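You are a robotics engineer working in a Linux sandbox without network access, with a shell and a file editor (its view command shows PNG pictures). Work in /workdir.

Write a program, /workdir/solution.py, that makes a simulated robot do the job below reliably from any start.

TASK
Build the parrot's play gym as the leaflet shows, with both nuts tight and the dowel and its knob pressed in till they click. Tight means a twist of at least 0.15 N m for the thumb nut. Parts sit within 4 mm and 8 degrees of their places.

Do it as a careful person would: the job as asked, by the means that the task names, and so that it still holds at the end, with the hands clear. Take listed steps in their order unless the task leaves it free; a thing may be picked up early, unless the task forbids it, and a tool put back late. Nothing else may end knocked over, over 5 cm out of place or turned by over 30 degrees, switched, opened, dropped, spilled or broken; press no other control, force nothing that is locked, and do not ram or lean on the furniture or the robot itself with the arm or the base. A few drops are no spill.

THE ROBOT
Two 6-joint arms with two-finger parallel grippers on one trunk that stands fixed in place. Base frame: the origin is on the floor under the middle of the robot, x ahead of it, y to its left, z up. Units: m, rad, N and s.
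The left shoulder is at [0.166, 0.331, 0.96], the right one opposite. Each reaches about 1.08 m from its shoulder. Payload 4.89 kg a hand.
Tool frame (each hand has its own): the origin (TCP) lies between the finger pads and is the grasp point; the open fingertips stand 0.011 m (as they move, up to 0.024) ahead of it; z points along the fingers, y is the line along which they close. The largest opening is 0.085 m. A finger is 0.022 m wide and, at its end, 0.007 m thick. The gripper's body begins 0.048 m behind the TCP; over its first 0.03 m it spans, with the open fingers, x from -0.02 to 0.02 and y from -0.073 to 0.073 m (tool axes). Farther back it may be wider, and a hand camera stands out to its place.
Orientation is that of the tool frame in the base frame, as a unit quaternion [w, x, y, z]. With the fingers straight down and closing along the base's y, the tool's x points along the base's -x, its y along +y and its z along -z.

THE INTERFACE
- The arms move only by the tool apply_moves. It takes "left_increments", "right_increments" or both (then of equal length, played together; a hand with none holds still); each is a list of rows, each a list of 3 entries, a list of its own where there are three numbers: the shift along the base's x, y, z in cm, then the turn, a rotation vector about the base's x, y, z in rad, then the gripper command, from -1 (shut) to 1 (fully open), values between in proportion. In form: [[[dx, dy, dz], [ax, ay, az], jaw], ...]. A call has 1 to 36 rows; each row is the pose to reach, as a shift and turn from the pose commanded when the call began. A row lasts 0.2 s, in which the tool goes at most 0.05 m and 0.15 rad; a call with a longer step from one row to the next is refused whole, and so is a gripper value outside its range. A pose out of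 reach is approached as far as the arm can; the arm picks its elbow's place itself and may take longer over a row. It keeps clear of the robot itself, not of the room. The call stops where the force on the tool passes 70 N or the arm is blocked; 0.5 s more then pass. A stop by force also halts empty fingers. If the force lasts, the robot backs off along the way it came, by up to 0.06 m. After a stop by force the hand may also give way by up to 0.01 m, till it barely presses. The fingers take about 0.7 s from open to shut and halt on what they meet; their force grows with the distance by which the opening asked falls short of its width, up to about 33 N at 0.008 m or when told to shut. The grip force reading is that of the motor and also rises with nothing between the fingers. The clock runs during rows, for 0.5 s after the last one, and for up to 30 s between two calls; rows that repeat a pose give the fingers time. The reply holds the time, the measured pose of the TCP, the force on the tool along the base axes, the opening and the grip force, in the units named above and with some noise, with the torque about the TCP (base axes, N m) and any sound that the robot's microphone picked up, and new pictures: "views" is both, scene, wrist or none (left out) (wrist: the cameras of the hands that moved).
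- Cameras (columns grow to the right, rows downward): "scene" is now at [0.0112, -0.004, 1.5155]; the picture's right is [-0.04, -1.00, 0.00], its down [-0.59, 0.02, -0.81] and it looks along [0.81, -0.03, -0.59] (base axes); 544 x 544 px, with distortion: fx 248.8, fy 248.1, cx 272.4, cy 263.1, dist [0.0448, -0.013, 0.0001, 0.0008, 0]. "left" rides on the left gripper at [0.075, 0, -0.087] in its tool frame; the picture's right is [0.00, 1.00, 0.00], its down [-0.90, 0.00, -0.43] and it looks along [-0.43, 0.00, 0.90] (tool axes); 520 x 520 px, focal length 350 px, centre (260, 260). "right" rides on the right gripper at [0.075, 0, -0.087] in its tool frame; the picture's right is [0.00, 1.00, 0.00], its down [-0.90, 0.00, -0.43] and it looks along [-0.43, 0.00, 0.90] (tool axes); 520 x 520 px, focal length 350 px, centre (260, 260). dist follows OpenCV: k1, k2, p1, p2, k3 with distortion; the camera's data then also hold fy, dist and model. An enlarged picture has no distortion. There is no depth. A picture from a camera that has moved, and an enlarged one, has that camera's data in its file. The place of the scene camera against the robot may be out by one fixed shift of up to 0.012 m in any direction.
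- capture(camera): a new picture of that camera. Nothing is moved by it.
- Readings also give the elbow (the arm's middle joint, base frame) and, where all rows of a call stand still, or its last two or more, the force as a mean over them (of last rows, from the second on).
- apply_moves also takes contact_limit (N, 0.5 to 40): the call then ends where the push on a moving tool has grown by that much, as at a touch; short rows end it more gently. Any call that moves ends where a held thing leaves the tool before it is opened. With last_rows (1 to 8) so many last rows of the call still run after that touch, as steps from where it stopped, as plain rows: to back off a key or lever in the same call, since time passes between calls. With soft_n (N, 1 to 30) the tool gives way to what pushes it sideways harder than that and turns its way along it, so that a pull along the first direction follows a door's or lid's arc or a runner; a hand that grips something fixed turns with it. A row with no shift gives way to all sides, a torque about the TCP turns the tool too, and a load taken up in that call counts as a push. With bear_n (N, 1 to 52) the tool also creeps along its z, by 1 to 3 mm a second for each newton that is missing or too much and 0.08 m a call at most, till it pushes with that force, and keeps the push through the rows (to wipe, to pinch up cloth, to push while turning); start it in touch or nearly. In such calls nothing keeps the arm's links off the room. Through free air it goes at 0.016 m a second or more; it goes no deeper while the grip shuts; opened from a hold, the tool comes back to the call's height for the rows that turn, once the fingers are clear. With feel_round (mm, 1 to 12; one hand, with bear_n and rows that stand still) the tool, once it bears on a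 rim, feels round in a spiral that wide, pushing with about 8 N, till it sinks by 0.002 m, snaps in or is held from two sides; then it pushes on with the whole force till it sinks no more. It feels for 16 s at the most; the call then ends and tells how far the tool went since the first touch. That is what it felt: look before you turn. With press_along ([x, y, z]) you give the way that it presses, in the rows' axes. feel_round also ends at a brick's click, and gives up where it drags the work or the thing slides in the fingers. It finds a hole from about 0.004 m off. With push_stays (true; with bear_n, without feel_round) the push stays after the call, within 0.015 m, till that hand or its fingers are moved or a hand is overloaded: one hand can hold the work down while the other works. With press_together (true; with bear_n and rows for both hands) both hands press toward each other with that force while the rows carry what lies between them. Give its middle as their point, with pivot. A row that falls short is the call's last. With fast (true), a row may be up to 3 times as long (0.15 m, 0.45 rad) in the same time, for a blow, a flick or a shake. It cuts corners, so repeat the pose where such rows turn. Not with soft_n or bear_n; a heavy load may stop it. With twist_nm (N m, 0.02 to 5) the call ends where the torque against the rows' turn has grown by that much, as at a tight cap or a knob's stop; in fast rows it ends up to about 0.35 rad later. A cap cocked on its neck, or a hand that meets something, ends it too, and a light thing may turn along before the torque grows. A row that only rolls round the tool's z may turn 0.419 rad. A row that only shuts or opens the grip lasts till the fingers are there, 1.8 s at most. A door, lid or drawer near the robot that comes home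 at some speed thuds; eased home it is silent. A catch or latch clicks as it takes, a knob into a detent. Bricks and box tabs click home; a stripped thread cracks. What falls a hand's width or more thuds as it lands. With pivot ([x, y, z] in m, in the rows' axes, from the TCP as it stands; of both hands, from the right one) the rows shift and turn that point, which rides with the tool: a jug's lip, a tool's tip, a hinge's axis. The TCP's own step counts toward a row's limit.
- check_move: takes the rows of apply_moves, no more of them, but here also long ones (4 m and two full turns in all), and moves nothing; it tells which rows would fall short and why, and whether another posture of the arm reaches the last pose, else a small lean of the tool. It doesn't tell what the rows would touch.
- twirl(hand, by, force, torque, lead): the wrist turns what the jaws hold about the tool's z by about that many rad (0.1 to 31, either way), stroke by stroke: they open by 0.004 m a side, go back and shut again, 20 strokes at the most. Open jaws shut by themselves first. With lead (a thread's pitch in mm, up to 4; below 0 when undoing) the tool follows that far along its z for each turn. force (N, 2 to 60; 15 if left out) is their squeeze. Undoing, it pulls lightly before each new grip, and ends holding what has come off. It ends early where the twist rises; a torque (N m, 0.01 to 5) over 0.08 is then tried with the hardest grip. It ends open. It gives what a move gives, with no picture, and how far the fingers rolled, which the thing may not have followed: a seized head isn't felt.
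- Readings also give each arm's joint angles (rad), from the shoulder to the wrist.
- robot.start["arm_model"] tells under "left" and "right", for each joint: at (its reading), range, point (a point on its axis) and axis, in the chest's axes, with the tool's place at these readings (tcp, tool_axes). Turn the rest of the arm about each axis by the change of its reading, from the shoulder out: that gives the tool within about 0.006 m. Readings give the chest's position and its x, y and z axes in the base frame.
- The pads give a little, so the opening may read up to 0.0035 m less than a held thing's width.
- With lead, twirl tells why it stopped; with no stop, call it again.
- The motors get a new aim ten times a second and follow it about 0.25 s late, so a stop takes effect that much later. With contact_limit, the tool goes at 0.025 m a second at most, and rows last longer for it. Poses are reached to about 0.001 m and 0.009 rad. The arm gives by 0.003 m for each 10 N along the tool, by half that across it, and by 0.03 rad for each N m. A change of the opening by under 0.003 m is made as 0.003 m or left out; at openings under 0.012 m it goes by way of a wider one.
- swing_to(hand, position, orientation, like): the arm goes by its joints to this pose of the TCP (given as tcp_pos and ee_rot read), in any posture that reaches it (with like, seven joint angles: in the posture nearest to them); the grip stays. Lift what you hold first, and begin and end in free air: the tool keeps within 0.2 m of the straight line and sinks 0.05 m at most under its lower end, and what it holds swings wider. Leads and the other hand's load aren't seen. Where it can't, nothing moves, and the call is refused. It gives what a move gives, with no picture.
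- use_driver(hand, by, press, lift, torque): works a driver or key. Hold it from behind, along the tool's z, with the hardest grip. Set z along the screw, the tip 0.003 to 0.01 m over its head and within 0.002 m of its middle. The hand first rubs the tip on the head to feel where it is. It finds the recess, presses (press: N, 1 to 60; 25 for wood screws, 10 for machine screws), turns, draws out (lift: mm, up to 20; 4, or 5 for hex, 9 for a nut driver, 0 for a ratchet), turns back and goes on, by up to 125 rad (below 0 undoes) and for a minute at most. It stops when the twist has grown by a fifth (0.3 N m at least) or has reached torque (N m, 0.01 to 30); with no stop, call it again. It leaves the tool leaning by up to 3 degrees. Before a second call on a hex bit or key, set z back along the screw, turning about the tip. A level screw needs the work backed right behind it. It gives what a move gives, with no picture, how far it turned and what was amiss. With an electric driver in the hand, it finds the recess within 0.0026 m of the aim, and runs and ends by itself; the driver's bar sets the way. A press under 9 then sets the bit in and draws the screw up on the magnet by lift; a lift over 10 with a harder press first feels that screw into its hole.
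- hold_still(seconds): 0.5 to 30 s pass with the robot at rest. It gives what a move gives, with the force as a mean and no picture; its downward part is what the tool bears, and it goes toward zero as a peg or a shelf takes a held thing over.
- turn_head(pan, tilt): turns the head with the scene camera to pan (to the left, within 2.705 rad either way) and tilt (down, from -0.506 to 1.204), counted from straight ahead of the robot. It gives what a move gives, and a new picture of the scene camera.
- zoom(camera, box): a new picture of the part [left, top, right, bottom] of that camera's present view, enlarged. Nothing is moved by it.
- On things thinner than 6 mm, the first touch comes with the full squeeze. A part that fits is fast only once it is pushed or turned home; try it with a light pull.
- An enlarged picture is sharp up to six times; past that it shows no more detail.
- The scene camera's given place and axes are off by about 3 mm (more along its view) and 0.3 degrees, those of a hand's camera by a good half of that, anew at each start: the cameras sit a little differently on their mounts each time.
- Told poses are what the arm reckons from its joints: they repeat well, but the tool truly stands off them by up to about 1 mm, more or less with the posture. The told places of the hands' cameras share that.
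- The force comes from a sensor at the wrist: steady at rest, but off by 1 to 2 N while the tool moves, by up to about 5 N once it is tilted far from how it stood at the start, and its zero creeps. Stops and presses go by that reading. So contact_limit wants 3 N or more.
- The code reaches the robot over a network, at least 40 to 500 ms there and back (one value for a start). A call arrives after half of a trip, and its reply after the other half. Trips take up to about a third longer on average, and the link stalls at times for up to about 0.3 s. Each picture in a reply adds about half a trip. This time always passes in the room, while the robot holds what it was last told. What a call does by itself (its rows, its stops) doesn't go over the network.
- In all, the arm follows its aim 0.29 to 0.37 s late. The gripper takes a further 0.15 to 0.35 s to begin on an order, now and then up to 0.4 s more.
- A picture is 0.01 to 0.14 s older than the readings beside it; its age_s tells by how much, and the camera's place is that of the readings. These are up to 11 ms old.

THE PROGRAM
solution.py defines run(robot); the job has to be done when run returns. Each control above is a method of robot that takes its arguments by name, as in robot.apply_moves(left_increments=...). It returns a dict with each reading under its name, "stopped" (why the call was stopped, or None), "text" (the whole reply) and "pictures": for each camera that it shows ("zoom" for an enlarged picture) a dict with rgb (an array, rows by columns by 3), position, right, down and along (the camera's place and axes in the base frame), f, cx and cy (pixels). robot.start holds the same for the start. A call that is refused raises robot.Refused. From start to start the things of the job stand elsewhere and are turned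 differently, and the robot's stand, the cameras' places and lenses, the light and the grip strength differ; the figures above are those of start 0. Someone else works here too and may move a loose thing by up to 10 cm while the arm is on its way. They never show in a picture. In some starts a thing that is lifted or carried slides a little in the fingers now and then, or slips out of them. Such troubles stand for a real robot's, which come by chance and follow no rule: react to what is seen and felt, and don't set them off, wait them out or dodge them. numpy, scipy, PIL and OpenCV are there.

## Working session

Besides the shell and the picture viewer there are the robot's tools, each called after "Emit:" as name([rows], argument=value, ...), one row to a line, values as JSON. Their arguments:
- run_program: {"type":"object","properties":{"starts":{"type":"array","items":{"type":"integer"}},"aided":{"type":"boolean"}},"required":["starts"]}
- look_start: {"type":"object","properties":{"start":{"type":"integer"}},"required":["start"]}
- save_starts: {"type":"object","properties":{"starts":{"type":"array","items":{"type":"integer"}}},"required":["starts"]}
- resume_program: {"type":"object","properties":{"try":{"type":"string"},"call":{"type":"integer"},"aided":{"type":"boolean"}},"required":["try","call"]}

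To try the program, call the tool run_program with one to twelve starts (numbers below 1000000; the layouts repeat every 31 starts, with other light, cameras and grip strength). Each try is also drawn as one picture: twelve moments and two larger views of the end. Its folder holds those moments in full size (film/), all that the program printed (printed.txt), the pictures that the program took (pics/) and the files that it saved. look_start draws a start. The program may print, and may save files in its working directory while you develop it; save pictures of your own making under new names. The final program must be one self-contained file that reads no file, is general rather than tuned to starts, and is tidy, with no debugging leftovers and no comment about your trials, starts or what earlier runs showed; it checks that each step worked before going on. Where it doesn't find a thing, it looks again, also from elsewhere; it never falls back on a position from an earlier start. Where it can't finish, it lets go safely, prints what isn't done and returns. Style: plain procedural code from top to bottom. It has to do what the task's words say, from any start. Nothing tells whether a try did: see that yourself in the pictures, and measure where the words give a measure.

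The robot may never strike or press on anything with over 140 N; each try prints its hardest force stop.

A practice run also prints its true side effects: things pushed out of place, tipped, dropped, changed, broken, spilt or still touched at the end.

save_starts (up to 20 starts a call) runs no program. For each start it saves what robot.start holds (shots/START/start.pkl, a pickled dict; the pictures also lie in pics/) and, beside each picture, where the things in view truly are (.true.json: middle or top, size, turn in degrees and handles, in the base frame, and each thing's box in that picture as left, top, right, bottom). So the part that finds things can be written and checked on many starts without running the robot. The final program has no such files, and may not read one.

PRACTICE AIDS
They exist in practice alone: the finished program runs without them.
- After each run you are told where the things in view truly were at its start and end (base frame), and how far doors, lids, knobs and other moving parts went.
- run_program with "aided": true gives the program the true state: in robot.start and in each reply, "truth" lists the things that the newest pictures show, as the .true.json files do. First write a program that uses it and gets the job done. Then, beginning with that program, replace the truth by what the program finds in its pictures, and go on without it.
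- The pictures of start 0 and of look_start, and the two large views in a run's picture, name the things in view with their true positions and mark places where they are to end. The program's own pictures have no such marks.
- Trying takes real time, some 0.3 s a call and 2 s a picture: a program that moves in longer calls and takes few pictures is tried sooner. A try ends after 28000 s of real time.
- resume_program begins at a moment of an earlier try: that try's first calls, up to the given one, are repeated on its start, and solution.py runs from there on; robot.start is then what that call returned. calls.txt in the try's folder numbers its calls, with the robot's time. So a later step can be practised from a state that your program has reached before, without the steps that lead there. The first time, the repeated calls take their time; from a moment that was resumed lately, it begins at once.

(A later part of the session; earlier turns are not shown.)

```bash
cd /workdir; wc -l src/*.py; ls dev; cat dev/cfg.json; cat dev/t_steps.py; cat dev/trace.py
```

```text
    43 src/00_head.py
   174 src/10_geometry.py
    92 src/20_parts.py
    69 src/25_kit.py
   180 src/30_vision.py
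   276 src/40_motion.py
   180 src/50_finding.py
   192 src/60_survey.py
   238 src/70_planning.py
   244 src/75_looking.py
   114 src/80_handling.py
   165 src/85_fitting.py
   112 src/90_job.py
  2079 total
a.png
b.png
build.py
cal1.pkl
cfg.json
col1.py
col2.py
d1.py
drop.py
dry.py
dry2.py
ed.py
ev_hand.py
ev_survey.py
fail_0_15.pkl
fail_1_16.pkl
fail_1_25.pkl
fail_1_3.pkl
fail_2_22.pkl
fail_2_6.pkl
fing.py
g1.py
g2.py
geofit.py
geofit2.py
head.py
jumps.py
leaf.pkl
lib0.py
m1.png
m1.py
m2.py
mont.py
pic.py
rec.py
replay.py
showfail.py
src_016
src_018
t_nut.py
t_steps.py
t_surv2.py
t_survey.py
t_x.py
tint.py
top.py
tr.sh
trace.py
truth.py
wall.py
x.py
{}
_run0, _build_in0 = run, build_in
def set_up(robot): _set_up0(robot)
_GROUPS = [ORDER[:5], ORDER[5:11], ORDER[11:18], ORDER[18:19], ORDER[19:]]
def build_in(name):
    if name == _CFG.get("until"): return False
    if name in _CFG.get("skip", []):
        ORDER.remove(name); return True
    if _build_in0(name): return True
    _say("GAVE UP", name); _save(name); print("gave up", name)
    if not _CFG.get("drop"): return False
    if THINGS[name]["hand"]: put_aside(name)
    group = next(g for g in _GROUPS if name in g)
    for n in group[group.index(name):]:
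        if n in ORDER: ORDER.remove(n)
    return True
def run(robot):
    try:
        _run0(_Rec(robot))
    except Exception:
        print(_tb.format_exc()[-600:])
import json as _js
_CFG = _js.load(open("/workdir/dev/cfg.json")) if "_CFG" not in globals() else _CFG
_LOG = None
def _say(*a):
    global _LOG
    line = "[%d %.0fs] " % (JOB["robot"].n + JOB.get("n0", 0), JOB["reading"]["time_s"]) + " ".join(str(x) for x in a)
    if type(JOB["robot"]._r).__name__ == "Replay":
        print(line); return
    if _LOG is None: _LOG = open("trace.txt", "w")
    _LOG.write(line + "\n"); _LOG.flush()
def _d(A, B):
    """B against A: shift mm, turn deg"""
    return "d(%.1f %.1f %.1f | %.1f %.1f %.1f)" % (*((B[:3, 3] - A[:3, 3]) * 1000), *np.degrees(turn_between(A, B)))
def _desc(hand, T):
    f = T[:3, 2]
    return "t%.0f a%.0f %s s%.3f" % (np.degrees(np.arccos(min(1, -f[2]))), np.degrees(np.arctan2(f[1], f[0])), 'over' if T[2, 0] > 0.05 else 'undr', posture(hand, T)['stretch'])
def _wrap(name, after, before=None):
    if name not in globals(): return
    f = globals()[name]
    def g(*a, **k):
        s = before(*a, **k) if before else None
        try:
            r = f(*a, **k)
        except Mishap as e:
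            if not getattr(e, "told", False):
                e.told = True; _say("MISHAP in", name, e)
            raise
        if after: after(r, s, *a, **k)
        return r
    globals()[name] = g
def _save(tag):
    if type(JOB["robot"]._r).__name__ == "Replay": return
    _os.makedirs("ck", exist_ok=True)
    _pk.dump((THINGS, {k: v for k, v in JOB.items() if k not in ("robot", "reading")}, JOB["robot"].n), open("ck/%d.pkl" % (JOB["robot"].n + JOB.get("n0", 0)), "wb"))
    _say("== checkpoint", tag)
def _plan(p, s, name, *a, **k):
    _say("plan", name, None if p is None else "%s c%.1f %s -> %s %s grip %s (%.0fs)" % (p["hand"], p["cost"], _desc(p["hand"], p["take"]), _desc(p["hand"], p["leave"]), "" if p["final"] else "STAGE" + _p(p["target"]["T"]), ((inverse(p["target"]["T"]) @ p["leave"])[:3, 3] * 1000).round(), _tm.process_time() - s))
_wrap("plan_move", lambda p, s, *a, **k: JOB.get("quiet") or _plan(p, s, *a, **k), lambda *a, **k: _tm.process_time())
_wrap("plan_early", lambda p, s, name: (JOB.pop("quiet"), p and _plan(p, s, "EARLY " + name)), lambda name: JOB.update(quiet=True) or _tm.process_time())
_wrap("thread_on", lambda r, s, hand, name: _say(" threaded", r, "calls", JOB["robot"].n - s, _force(hand), "short %.1f of %.1f" % (1000 * short_of_seat(name), 1000 * THINGS[name]["entry"])), lambda *a: JOB["robot"].n)
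_wrap("sight", lambda r, s, view, name: _say(" sight", name, r, _d(s, THINGS[name]["T"]), _true(name)), lambda view, name: THINGS[name]["T"])
_NM = {'base': 'play gym base', 'post': 'perch post', 'perch': 'long perch', 'side': 'ladder side', 'cup': 'feed cup', 'nut': 'thumb nut'}
def _true(name):
    """believed less true (aided tries)"""
    t = THINGS[name]
    if not JOB.get("truth") or t["T"] is None: return ""
    c = [u for u in JOB["truth"] if u["name"] == _NM.get(t["kind"]) or (t["kind"] not in _NM and (t["colour"] in u["name"] or t["kind"] in ("dowel", "knob")) and (t["kind"] in u["name"] or t["kind"] == "hexagon"))]
    if not c: return "true?"
    m = apply(t["T"], t["shape"]["middle"])
    u = min(c, key=lambda u: np.linalg.norm(m - u["centre"]))
    return "ERR(%.1f %.1f %.1f t%s)" % (*((m - u["centre"]) * 1000), u["tilt"])
_LAST = {}
_wrap("likeliest", lambda r, s, fits: _LAST.update(fits=fits))
_wrap("likeness", lambda r, s, name, *a, **k: _LAST.setdefault("like", []).append((name, *r)))
_wrap("fit_in_hand", lambda r, s, view, name: _say(" in hand", " ".join("%.2f" % f[1] for f in _LAST["fits"]), _d(s, THINGS[name]["T"]), _true(name)), lambda view, name: view["tool"] @ THINGS[name]["in_hand"])
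_wrap("fit_base", lambda r, s, *a: (not r or gap_between(s, THINGS["base"]["T"]) > 0.02) and _say(" base", r, _d(s, THINGS["base"]["T"]), _true("base")), lambda *a: THINGS["base"]["T"])
_wrap("fit_mate", lambda r, s, view, name, *a: (gap_between(s, THINGS[name]["T"]) > 0.07 or name == 'dowel' and s is not THINGS[name]['T']) and _say(" mate", name, _d(s, THINGS[name]["T"]), "lean %.2f" % lean(THINGS[name]["T"])), lambda view, name, *a: THINGS[name]["T"])
def _force(hand): return "F%s T%s o%.1f" % (reading(hand, "wrist_force").round(1), reading(hand, "wrist_torque").round(2), reading(hand, "opening") * 1000)
_wrap("lower", lambda r, s, hand, name, *a: _say(" lower short %.1f" % (r * 1000), "dF", (reading(hand, "wrist_force") - s).round(1), "stopped" if JOB["reading"]["stopped"] else "-"), lambda hand, *a: reading(hand, "wrist_force"))
_wrap("take", lambda r, s, name, plan: _say(" take", r, _force(plan["hand"])))
def _insp(r, s, view, name):
    fits = [f[1:] for f in _LAST["like"]]
    T, sc = max(fits, key=lambda f: f[1] + 0.05 * (f is fits[0]))
    _say(" inspect", name, r, "%.2f (rival %.2f)" % (sc, max([0] + [f[1] for f in fits if abs(f[0][2, 3] - T[2, 3]) > 0.002])), _d(seat_pose(name), T), _true(name))
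_wrap("inspect", _insp, lambda *a: _LAST.update(like=[]))
def _m(name, T): return "None" if T is None else "(%.0f %.0f %.0f y%.0f l%.0f)" % (*(apply(T, THINGS[name]["shape"]["middle"]) * 1000), heading(T), lean(T))
_wrap("confirm", lambda r, s, name, guesses, first: _say(" confirm", first["camera"], [_m(name, T) for T in guesses], "->", _m(name, r[0]), "%.2f" % r[1], "flat", ["%.2f" % f[1] for f in _LAST["fits"][:len(guesses)]]))
def _stock(r, s):
    _say(" stock", " ".join("%s:%.2f/%.1f" % (n, sc, 1000 * farthest(THINGS[n]["shape"], T, s[n])) for n, T, sc in _LAST["like"][:_LAST.get("cut")] if s[n] is not None and (sc < 0.7 or farthest(THINGS[n]["shape"], T, s[n]) > 0.0025))[:150])
_wrap("take_stock", _stock, lambda: _LAST.update(like=[], cut=None) or {n: t["T"] for n, t in THINGS.items()})
_wrap("find_in", None, lambda *a: _LAST.get("cut") is None and _LAST.update(cut=len(_LAST.get("like", []))))
_wrap("plan_shift", lambda p, s, name, *a: _plan(p, s, "SHIFT " + name), lambda *a: _tm.process_time())
_wrap("learn_cameras", lambda r, s, *a: _say("cameras", r, _true("base")))
_wrap("bear_down", lambda r, s, hand, force, *a, **k: _say(" bear", force, k, _d(s, tool(hand)), _force(hand), "short %.1f" % (1000 * short_of_seat(held_by(hand))) if held_by(hand) else ""), lambda hand, *a, **k: tool(hand))
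_wrap("tighten", lambda r, s, hand, name: _say(" tight", r, "after %d calls" % (JOB["robot"].n - s), _force(hand), "short %.1f" % (1000 * short_of_seat(name))), lambda *a: JOB["robot"].n)
_wrap("locate", lambda r, s, name, *a: _say(" locate", name, r, _m(name, THINGS[name]["T"]), THINGS[name]["on"], _true(name)))
_wrap("locate_board", lambda r, s, name: _say(" locate board", name, _p(THINGS[name]["T"]), _true(name)))
_wrap("build_in", None, lambda name: _save(name))
_wrap("take_stock", None, lambda: any(t["T"] is None or t["doubt"] for t in THINGS.values()) and _save("stock"))
for _n in ("advance", "travel", "glide", "play", "insert", "lay_down", "line_up", "make_fast", "fetch", "put_aside"): _wrap(_n, None)
_call0 = call
def call(action, **k):
    r = _call0(action, **k)
    if r.get("truth"): JOB["truth"] = r["truth"]["things"] if isinstance(r["truth"], dict) else r["truth"]
    extra = [l for l in r.get("text", "").split("\n") if not l.startswith(("left_", "right_", "time_s", "chest", "head pan", "taken", "left joints", "right joints", "truth")) and "as much as was asked" not in l and l != r.get("stopped")]
    if extra and action not in ("capture", "zoom", "turn_head"): _say("  text:", " / ".join(extra)[:300])
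    if r.get("stopped") and "asked" not in r["stopped"]: _say("  STOP", r["stopped"])
    return r
def _begin(robot):
    """Set up, from a checkpoint if the config names one; True if resumed."""
    robot = _Rec(robot)
    if not _CFG.get("load"):
        _set_up0(robot); return False
    things, job, n = _pk.load(open(_CFG["load"], "rb"))
    THINGS.clear(); THINGS.update(things); JOB.clear(); JOB.update(job)
    for t in THINGS.values():
        if t["kind"] in shapes(): t["shape"] = shapes()[t["kind"]]
    JOB.setdefault("clicked", False); JOB.setdefault("free force", {})
    for name, kind_name, colour, seat, mates, entry in leaflet_steps():
        THINGS[name].update(seat=pose((seat + BASE_TOP * Z) * MM), mates=mates, entry=entry * MM, stop=STOPS.get(kind_name, 0) * MM)
    JOB.update(robot=robot, n0=n + job.get("n0", 0), reading=robot.start)
    if "left_tcp_pos" not in robot.start: call("hold_still", seconds=0.5)
    return True
_set_up0 = set_up

def _sj(r, s, hand, opening):
    if s is not None: _say("  twist drop %.2f" % (s - reading(hand, "wrist_torque")[2]))
_wrap("set_jaw", _sj, lambda hand, opening: reading(hand, "wrist_torque")[2] if JOB.pop("twisted", None) and opening > 0 else None)
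_play0 = play
def play(hand, poses, **k):
    r = _play0(hand, poses, **k)
    if r and "twist_nm" in k: JOB["twisted"] = True
    return r

# ---- faults on purpose, to practise the recovery
_travel0 = travel
def travel(hand, goal):
    name = held_by(hand)
    if name is None or not _CFG.get("drop") or goal is PARKED[hand] or THINGS[name].get("dropped"): return _travel0(hand, goal)
    rng = JOB.setdefault("rng", np.random.default_rng([_CFG.get("seed", 0), int(abs(JOB["robot"].start["left_tcp_pos"][0]) * 1e4)]))
    THINGS[name]["dropped"] = True
    if rng.random() > _CFG["drop"].get(THINGS[name]["kind"], _CFG["drop"].get("*", 0)): return _travel0(hand, goal)
    park(other(hand))
    poses = route(hand, goal)
    if poses is None: return _travel0(hand, goal)
    k = int(rng.integers(0, max(1, min(len(poses), 33) - 2)))
    aim = tool(hand); wide = float(np.clip(2 * (THINGS[name]["width"] + 0.012) / FULL_OPENING - 1, -1, 1))
    part = (poses + poses[-1:] * 4)[:k + 4]
    rows = [[(100 * (T[:3, 3] - aim[:3, 3])).tolist(), turn_between(aim, T).tolist(), -1.0 if i < k else wide] for i, T in enumerate(part)]
    call("apply_moves", **{hand + "_increments": rows[:36]})
    JOB["aim"][hand] = tool(hand)
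    _say("DROP", name, "row %d of %d" % (k, len(poses)), _m(name, tool(hand) @ THINGS[name]["in_hand"]))
    set_jaw(hand, 0.0)
    return _travel0(hand, goal)
```

```bash
cd /workdir; cat src/00_head.py src/10_geometry.py src/20_parts.py src/25_kit.py
```

```text
"""Builds the parrot's play gym as its leaflet shows.

Every part has a shape model that is fitted to the edges in the pictures: to find it, to see how it
sits in the fingers, and to check it once it is built in. Grips and routes are chosen by reach and
by clearance from everything that has been seen.
"""
import functools
import itertools

import cv2
import numpy as np
from scipy.spatial import ConvexHull
from scipy.spatial.transform import Rotation

MM = 0.001
FULL_OPENING = 0.085
FINGER_GAP = 0.009                   # how much wider than a part the fingers open for it
LEAST_ROOM, AMPLE_ROOM = 0.0012, 0.007
HOVER = 0.008                        # how far a part hovers over its first touch while it is lined up
LIFT_OFF = 0.02
SLIDE = 0.02                         # how far a part may have slid down in the fingers unnoticed
AWKWARD = 6.0                        # the cost of a grip from which laying the part down first may pay
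NUT_TWIST = 0.25                     # N m, well over the 0.15 that counts as tight
HANDS = ("left", "right")
CAMERAS = HANDS + ("scene",)
BOARDS = ("base", "rack")
MAX_STRETCH = 0.806                  # shoulder to wrist; the arm is straight at 0.817
LINK_RADIUS = 0.055
TABLE_GUESS = 0.74                   # the table's height until the hands' cameras have measured it
FOUND = 0.45                         # the likeness from which a thing counts as seen
SURE = 0.65                          # the likeness from which one picture is enough
X, Y, Z = np.eye(3)
MOVES = np.eye(6)                    # shifts along x, y, z, then turns about them
FLAT_MOVES = MOVES[[0, 1, 5]]

JOB = {}                             # the robot, its newest readings and its calibration
THINGS = {}                          # what is known of each thing, by name


class Mishap(Exception):
    """A step went wrong in a way that looking and trying again may mend."""


# ---------------------------------------------------------------- poses and solids

def in_mm(length):
    return int(round(float(length) / MM))


def unit(v):
    v = np.asarray(v, float)
    return v / np.maximum(np.linalg.norm(v, axis=-1, keepdims=True), 1e-12)


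def pose(xyz=(0, 0, 0), turn=(0, 0, 0)):
    """A 4x4 pose from a place and a rotation vector."""
    T = np.eye(4)
    T[:3, :3] = Rotation.from_rotvec(turn).as_matrix()
    T[:3, 3] = xyz
    return T


def frame(x, y, z, origin):
    return np.vstack([np.c_[x, y, z, origin], [0, 0, 0, 1]])


def spin(axis, degrees):
    return pose(turn=np.radians(degrees) * np.asarray(axis, float))


def inverse(T):
    out = np.eye(4)
    out[:3, :3] = T[:3, :3].T
    out[:3, 3] = -T[:3, :3].T @ T[:3, 3]
    return out


def apply(T, points):
    return np.asarray(points, float) @ T[:3, :3].T + T[:3, 3]


def shifted(T, shift):
    return pose(shift) @ T


def turned(T, turn, about):
    """The pose T turned by a rotation vector about a point."""
    return pose(about, turn) @ pose(-np.asarray(about)) @ T


def turn_between(A, B):
    return Rotation.from_matrix(B[:3, :3] @ A[:3, :3].T).as_rotvec()


def heading(T):
    return np.degrees(np.arctan2(T[1, 0], T[0, 0]))


def lean(T):
    return np.degrees(np.arccos(np.clip(T[2, 2], -1, 1)))


def farthest(shape, A, B):
    """How far at most the shape's corners lie apart between two poses."""
    return np.linalg.norm(apply(A, shape["cloud"]) - apply(B, shape["cloud"]), axis=1).max()


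def box(x, y, z):
    return np.array(list(itertools.product(x, y, z)), float)


def lathe(profile, sides=32):
    """Corners of a round solid about z, from (radius, height) pairs."""
    a = np.arange(sides) * 2 * np.pi / sides
    return np.vstack([np.c_[r * np.cos(a), r * np.sin(a), np.full(sides, z)] for r, z in profile])


def rod_y(radius, y):
    return lathe([(radius, y[0]), (radius, y[1])])[:, [0, 2, 1]]


def slab(outline, span, order):
    """Corners of a flat outline drawn out over a span; order maps (a, b, span) to x, y, z."""
    return np.array([(a, b, c) for a, b in outline for c in span], float)[:, order]


def rounded(x, y, z, radius):
    """A box whose edges are rounded, as its core and the radius."""
    return box(*[(lo + radius, hi - radius) for lo, hi in (x, y, z)]), radius


def along(a, b, spacing):
    count = max(1, int(round(np.linalg.norm(b - a) / spacing)))
    return a + (b - a) * ((np.arange(count) + 0.5) / count)[:, None]


def mouth(outline, z, chamfer, up=1):
    """Edge samples of a hole's mouth with this outline (anticlockwise, mm) in a face at height z."""
    rows, top = [], np.array([0, 0, up], float)
    ring = np.c_[outline, np.full(len(outline), z)]
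    for a, b in zip(ring, np.roll(ring, -1, 0)):
        inward = np.cross([0, 0, 1], unit(b - a))
        slope = unit(top + inward)
        for p in along(a, b, 2.5):
            rows.append([*(p - chamfer * top), *unit(b - a), *slope, *slope, 0, 0, -1])
            rows.append([*(p - chamfer * inward), *unit(b - a), *top, *slope, 1, 0, -1])
    return rows


def circle(x, y, radius, sides=24):
    return lathe([(radius / np.cos(np.pi / sides), 0)], sides)[:, :2] + [x, y]


def oblong(x, y, dx, dy):
    return np.array([(x - dx, y - dy), (x + dx, y - dy), (x + dx, y + dy), (x - dx, y + dy)])


def depth_outside(shape, points):
    """For each point and each convex piece: how far the point lies outside (below 0: inside)."""
    return np.maximum.reduceat(points @ shape["planes"][:, :3].T + shape["planes"][:, 3],
                               shape["starts"], axis=1)


def make_shape(pieces, marks=(), spacing=2.5, mesh=5.0):
    """A shape made of convex pieces (corners in mm): its planes, edge samples and skin points."""
    planes, starts, rows, skin, corners = [], [], list(marks), [], []
    for index, piece in enumerate(pieces):
        points, radius = piece if isinstance(piece, tuple) else (piece, 0.0)
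        hull = ConvexHull(points)
        faces = hull.equations
        starts.append(sum(map(len, planes)))
        planes.append(np.unique(faces.round(5), axis=0) - [0, 0, 0, radius])
        corners.append(points + radius * np.sign(points - points.mean(0)))
        for f, triangle in enumerate(hull.simplices):
            a, b, c = corners[-1][triangle]
            steps = int(max(np.linalg.norm([b - a, c - a, c - b], axis=1)) / mesh) + 1
            i, j = np.triu_indices(steps + 1)
            skin.append(a + np.outer(i, b - a) / steps + np.outer(j - i, c - a) / steps)
            for k, g in enumerate(hull.neighbors[f]):
                bend = faces[f, :3] @ faces[g, :3]
                if g > f and bend < 0.99999:
                    a, b = points[np.delete(triangle, k)]
                    rows += [[*p, *unit(b - a), *faces[f, :3], *faces[g, :3], bend > 0.6, radius, index]
                             for p in along(a, b, spacing)]
    rows, skin = np.array(rows, float), np.vstack(skin)
    skin = skin[np.unique(np.round(skin / (0.6 * mesh)), axis=0, return_index=True)[1]]
    shape = dict(planes=np.vstack(planes) * [1, 1, 1, MM], starts=np.array(starts),
                 corners=[c * MM for c in corners])
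    owner = rows[:, 14].astype(int)
    buried = depth_outside(shape, (rows[:, :3] + rows[:, 13:14] * (rows[:, 6:9] + rows[:, 9:12])) * MM) < 0.2 * MM
    buried[np.arange(len(rows)), owner] = False
    rows = rows[~buried.any(1) | (owner < 0)]
    cloud = np.vstack(shape["corners"])
    middle, skin = (cloud.min(0) + cloud.max(0)) / 2, np.vstack([skin * MM, cloud])
    shape.update(points=rows[:, :3] * MM, tangent=rows[:, 3:6], face_a=rows[:, 6:9], face_b=rows[:, 9:12],
                 smooth=rows[:, 12] > 0, radius=rows[:, 13] * MM, owner=rows[:, 14].astype(int),
                 skin=skin, cores=np.array([c.mean(0) for c in shape["corners"]])[depth_outside(shape, skin).argmin(1)],
                 cloud=cloud, middle=middle, low=cloud.min(0), high=cloud.max(0),
                 size=np.linalg.norm(cloud - middle, axis=1).max())
    return shape


def hidden(shape, points, eye, owner=None, grow=0.0):
    """Which points the shape hides from the eye (all in the shape's own frame)."""
    normals = shape["planes"][:, :3]
    height = points @ normals.T + shape["planes"][:, 3] - grow
    rate = (eye - points) @ normals.T
    rate[np.abs(rate) < 1e-12] = 1e-12
    cross = -height / rate
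    enter = np.maximum.reduceat(np.where(rate < 0, cross, 0.0), shape["starts"], axis=1)
    leave = np.minimum.reduceat(np.where(rate > 0, cross, 1.0), shape["starts"], axis=1)
    blocked = np.maximum(enter, 0) < np.minimum(leave, 1)
    if owner is not None:
        blocked[(owner[:, None] == np.arange(blocked.shape[1])) | (owner[:, None] == -1) & (leave < 0.03)] = False
    return blocked.any(1)


# ---------------------------------------------------------------- the kit and the hand (mm)
# A part's frame has z up as it is built in, x towards the back of the gym and y to its left.

POST_HOLES = [(68, 135), (68, -135)]
LADDER_SLOTS = [(-27, 108), (-27, 42)]
DOWEL_HOLE = (-40, -38)
CUP_HOLES = [(6, -118), (-62, -118)]
BASE_TOP = 25
NOTCHES = [(-48 + 32 * k, 27 + 26 * k) for k in range(4)]
RACK_PLACES = {"right post": (-35, 68), "left post": (40, 68), "left ladder side": (0, 12),
               "right ladder side": (0, -42), "dowel": (0, -84)}
RACK_TOP = 21


def base_shape():
    arc = np.radians(np.arange(0, 91, 15))
    rim = [(sx * (84 + 16 * np.cos(a)), sy * (144 + 16 * np.sin(a))) for sx in (1, -1) for sy in (1, -1) for a in arc]
    holes = ([oblong(x, y, 8.15, 8.15) for x, y in POST_HOLES] + [oblong(x, y, 40.25, 6.25) for x, y in LADDER_SLOTS]
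             + [circle(*DOWEL_HOLE, 5.15)] + [circle(x, y, 22.5, 48) for x, y in CUP_HOLES])
    return make_shape([slab(rim, (0, BASE_TOP), [0, 1, 2])],
                      [row for hole in holes for row in mouth(hole, BASE_TOP, 1.4)], mesh=8)


def side_shape():
    pieces = [box((-40, 40), (-6, 6), (-12, 0))]
    for x, z in NOTCHES:
        pieces.append(box((x - 16, x + 16), (-6, 6), (0, z)))
        for s in (1, -1):
            tooth = [(x + s * a, z + b) for a, b in ((16, 0), (7.4, 0), (7.4, 11), (9.4, 13), (16, 13))]
            pieces.append(slab(tooth, (-6, 6), [0, 2, 1]))
    return make_shape(pieces)


def bored(piece, height):
    ring = circle(0, 0, 5.5)
    return make_shape([piece], mouth(ring, height, 1.3) + mouth(ring, 0, 1.3, -1), spacing=2)


@functools.lru_cache(maxsize=None)
def shapes():
    ends = (1, -1)
    bolt_holes = [row for s in ends for z, up in ((18, 1), (0, -1))
                  for row in mouth(circle(0, 135 * s, 3.8, 16), z, 0.05, up)]
    return {
        "base": base_shape(),
        "rack": make_shape([box((-75, 75), (-100, 100), (0, RACK_TOP))], mesh=8),
        "post": make_shape([rounded((-11, 11), (-11, 11), (0, 150), 1.8), box((-8, 8), (-8, 8), (-16, 0)),
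                            lathe([(2.9, 150), (2.9, 175), (1.9, 176)], 16)]),
        "perch": make_shape([rod_y(9, (-118, 118)) + [0, 0, 9]]
                            + [box((-12, 12), (118 * s, 152 * s), (0, 18)) for s in ends], bolt_holes),
        "nut": make_shape([lathe([(8, 0), (8, 5)]), lathe([(14, 5), (14, 16.2), (13.2, 17)])],
                          mouth(circle(0, 0, 3.3, 16), 17, 1.3) + mouth(circle(0, 0, 3.3, 16), 0, 1.3, -1)),
        "side": side_shape(),
        "rung": make_shape([rod_y(7, (-40.5, 40.5))]
                           + [rounded((-9.5, 9.5), sorted((40.5 * s, 56.5 * s)), (-9.5, 9.5), 3) for s in ends],
                           spacing=1.7),
        "dowel": make_shape([lathe([(11, 1), (11, 6.5)]), lathe([(5, 6.5), (5, 117), (3, 119)], 24),
                             lathe([(3.5, -15), (5, -13.5), (5, 1)], 24)],
                            mouth(circle(0, 0, 3)[::-1], 119, 0) + mouth(circle(0, 0, 5)[::-1], 117, 0)),
        "block": bored(box((-15.9, 15.9), (-15.9, 15.9), (0, 18)), 18),
        "hexagon": bored(lathe([(19.8, 0), (19.8, 18)], 6)[:, [1, 0, 2]], 18),
        "wheel": bored(lathe([(18.2, 0), (19, 0.8), (19, 15.2), (18.2, 16)], 48), 16),
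        "knob": make_shape([lathe([(12, 0), (12, 18), (9, 24), (4, 26)])], mouth(circle(0, 0, 5), 0, 1.3, -1), 2),
        "cup": make_shape([lathe([(21.4, 0), (21.9, 0.5), (21.9, 12)], 48), lathe([(21.9, 12), (25, 36)], 48)]),
    }


def reach_of_tips(opening):
    """How far (m) the fingertips stand ahead of the TCP at this opening."""
    return np.sqrt(0.0575 ** 2 - (0.037 - (FULL_OPENING - opening) / 2) ** 2) - 0.033


@functools.lru_cache(maxsize=None)
def hand_shapes(opening_mm, with_camera=True):
    """The two pads, and the rest of the hand with its camera, in the tool frame."""
    y, z = opening_mm / 2, reach_of_tips(opening_mm * MM) / MM
    pads, body = [], []
    for s in (1, -1):
        pads.append(box((-11, 11), (s * y, s * (y + 7)), (z - 37.5, z)))
        body.append(box((-9, 9), (s * (y + 7), s * (y + 13.5)), (z - 40, z - 6)))
        elbow = (60 + 0.17 * opening_mm, -66 - 0.22 * opening_mm)
        lower = slab([(y + 1, z - 38), (y + 14, z - 38), (y + 30, z - 42), (y + 34, z - 50)], (-14, 14), [2, 0, 1])
        upper = slab([(min(y + 1, 7), -78), (y + 1, z - 50), (36, -92), elbow, (elbow[0] - 8, elbow[1] - 8),
                      (y + 34, z - 50)], (-19.5, 19.5), [2, 0, 1])
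        body.append(np.vstack([lower, upper]) * [1, s, 1])
    camera = apply(spin([0, 1, 0], -25.5), box((-14, 14), (-16, 16), (-12, 12))) + [80, 0, -98]
    body += [slab([(-20, -47), (20, -47), (-41, -82), (41, -82), (-37, -101), (37, -101)], (-13, 13), [2, 0, 1]),
             lathe([(38, -100), (38, -150)], 12), box((-55, -30), (-20, 20), (-118, -83)), camera,
             slab([(36, -114), (36, -126), (72, -111), (68, -100)], (-7, 7), [0, 2, 1])]
    return make_shape(pads, spacing=50, mesh=5), make_shape(body if with_camera else body[:-2], spacing=50, mesh=10)


def kind(turns, pinches=(), lying=(), area=600, tinted=0.7, flip=None):
    """What a kind of part has besides its shape.

    turns: how many turns about z leave it the same; flip: the height (mm) about which it can be turned over as well;
    pinches: (point, closing axis, width, extra cost); lying: the ways it can rest other than upright, each with the
    turn that repeats it; area: what it covers from above (mm2); tinted: the share of it that shows its colour."""
    return dict(turns=np.array([spin(Z, 360 * k / turns) for k in range(turns)]), pinches=pinches,
                flips=[np.eye(4)] + ([] if flip is None else [pose(2 * flip * MM * Z) @ spin(X, 180)]),
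                rests=[(np.eye(4), 0 if turns == ROUND else 360 / turns), *lying], area=area, tinted=tinted)


def bar_pinches(places, rolls, z, width):
    return [((0, y, z), np.array([np.cos(roll), 0, s * np.sin(roll)]), width, abs(y) / 80 + roll)
            for y in places for roll in np.radians(rolls) for s in ((1, -1) if roll else (1,))]


def pinches_at(heights, closing, width):
    """Pinches across a small part: the first is the best, the others are for when it has fallen awkwardly."""
    return [((0, 0, z), closing, width, 1.5 * (z != heights[0])) for z in heights]


ROUND = 24
ON_SIDE, ON_EDGE, UPSIDE_DOWN = (spin(Y, 90), 360), (spin(Y, 90), 180), (spin(X, 180), 0)
KINDS = {
    "base": kind(1, area=64000),
    "rack": kind(1, area=30000),
    "post": kind(4, [((0, 0, z), Y, 22, z / 300) for z in (60, 80, 100, 120, 138)], [ON_SIDE], 3000),
    "perch": kind(2, bar_pinches((0, -60, 60), (0, 7, 13, 22, 32, 73), 9, 18), [ON_EDGE], 5500, flip=9),
    "nut": kind(ROUND, pinches_at((10, 5, 15), Y, 28), [UPSIDE_DOWN, ON_SIDE], tinted=0.4),
    "side": kind(1, [((x, 0, z), s * Y, 12, abs(x) / 100) for s in (1, -1)
                     for x, z in ((48, 95), (16, 70), (0, 45), (-16, 43), (32, 80))]
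                 + [((48, y, 107), s * X, 32, 3) for s in (1, -1) for y in (3, -3)],
                 [(spin(X, 90), 360), (spin(X, -90), 360)], 1500),
    "rung": kind(2, bar_pinches((0,), (0, 7, 13, 22), 0, 14), area=1800),
    "dowel": kind(ROUND, [((0, 0, z), Y, 10, z / 25) for z in (15, 22, 35, 55, 80, 105)], [(spin(Y, 93), 360)], 900),
    "block": kind(4, pinches_at((9, 15), Y, 31.8), [ON_EDGE], 1000, flip=9),
    "hexagon": kind(6, pinches_at((9, 15), X, 34.3) + [((0, 0, 9), Y, 39.6, 3)], [ON_EDGE], 1000, flip=9),
    "wheel": kind(ROUND, pinches_at((9, 15), Y, 38), [ON_EDGE], 1000, flip=8),
    "knob": kind(ROUND, pinches_at((9, 16), Y, 24), [ON_SIDE], 450),
    "cup": kind(ROUND, [((0, 0, 35), Y, 49.8, 0), ((0, 0, 6), Y, 43.8, 2)], [UPSIDE_DOWN, (spin(Y, 85), 360)], 1900, 0.25),
}
STOPS = {"nut": 5.5, "dowel": 8, "knob": 1.5}    # how far over its seat a part stops before it is turned or pressed


def leaflet_steps():
    """The parts in the leaflet's order.

    Each has a name, kind, colour, seat over the base's top (mm), the parts that it goes onto,
    and how far (mm) it slides from the first touch to its seat."""
    posts, sides = ("left post", "right post"), ("left ladder side", "right ladder side")
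    slot_x, slot_y = np.mean(LADDER_SLOTS, 0)
    stack = (("blue", "block", 6.5), ("orange", "wheel", 24.5), ("purple", "hexagon", 40.5), ("yellow", "wheel", 58.5),
             ("red", "block", 74.5), ("green", "knob", 105))
    return [
        *[(name, "post", "wood", (*hole, 0), (), 16) for name, hole in zip(posts[::-1], POST_HOLES[::-1])],
        ("perch", "perch", "wood", (POST_HOLES[0][0], 0, 150), posts, 26),
        *[(f"{side} nut", "nut", "white", (*hole, 168), (post,), 8) for side, hole, post in zip(HANDS, POST_HOLES, posts)],
        *[(name, "side", "wood", (*slot, 0), (), 12) for name, slot in zip(sides, LADDER_SLOTS)],
        *[(f"{colour} rung", "rung", colour, (slot_x + x, slot_y, z + 7), sides, 20)
          for colour, (x, z) in zip(("red", "yellow", "green", "blue"), NOTCHES)],
        ("dowel", "dowel", "wood", (*DOWEL_HOLE, 0), (), 15),
        *[(f"{colour} {piece}", piece, colour, (*DOWEL_HOLE, z), ("dowel",), 119 - z) for colour, piece, z in stack],
        *[(f"{row} cup", "cup", "steel", (*hole, -9), (), 9) for row, hole in zip(("back", "front"), CUP_HOLES)],
    ]


ORDER = [step[0] for step in leaflet_steps()]
```

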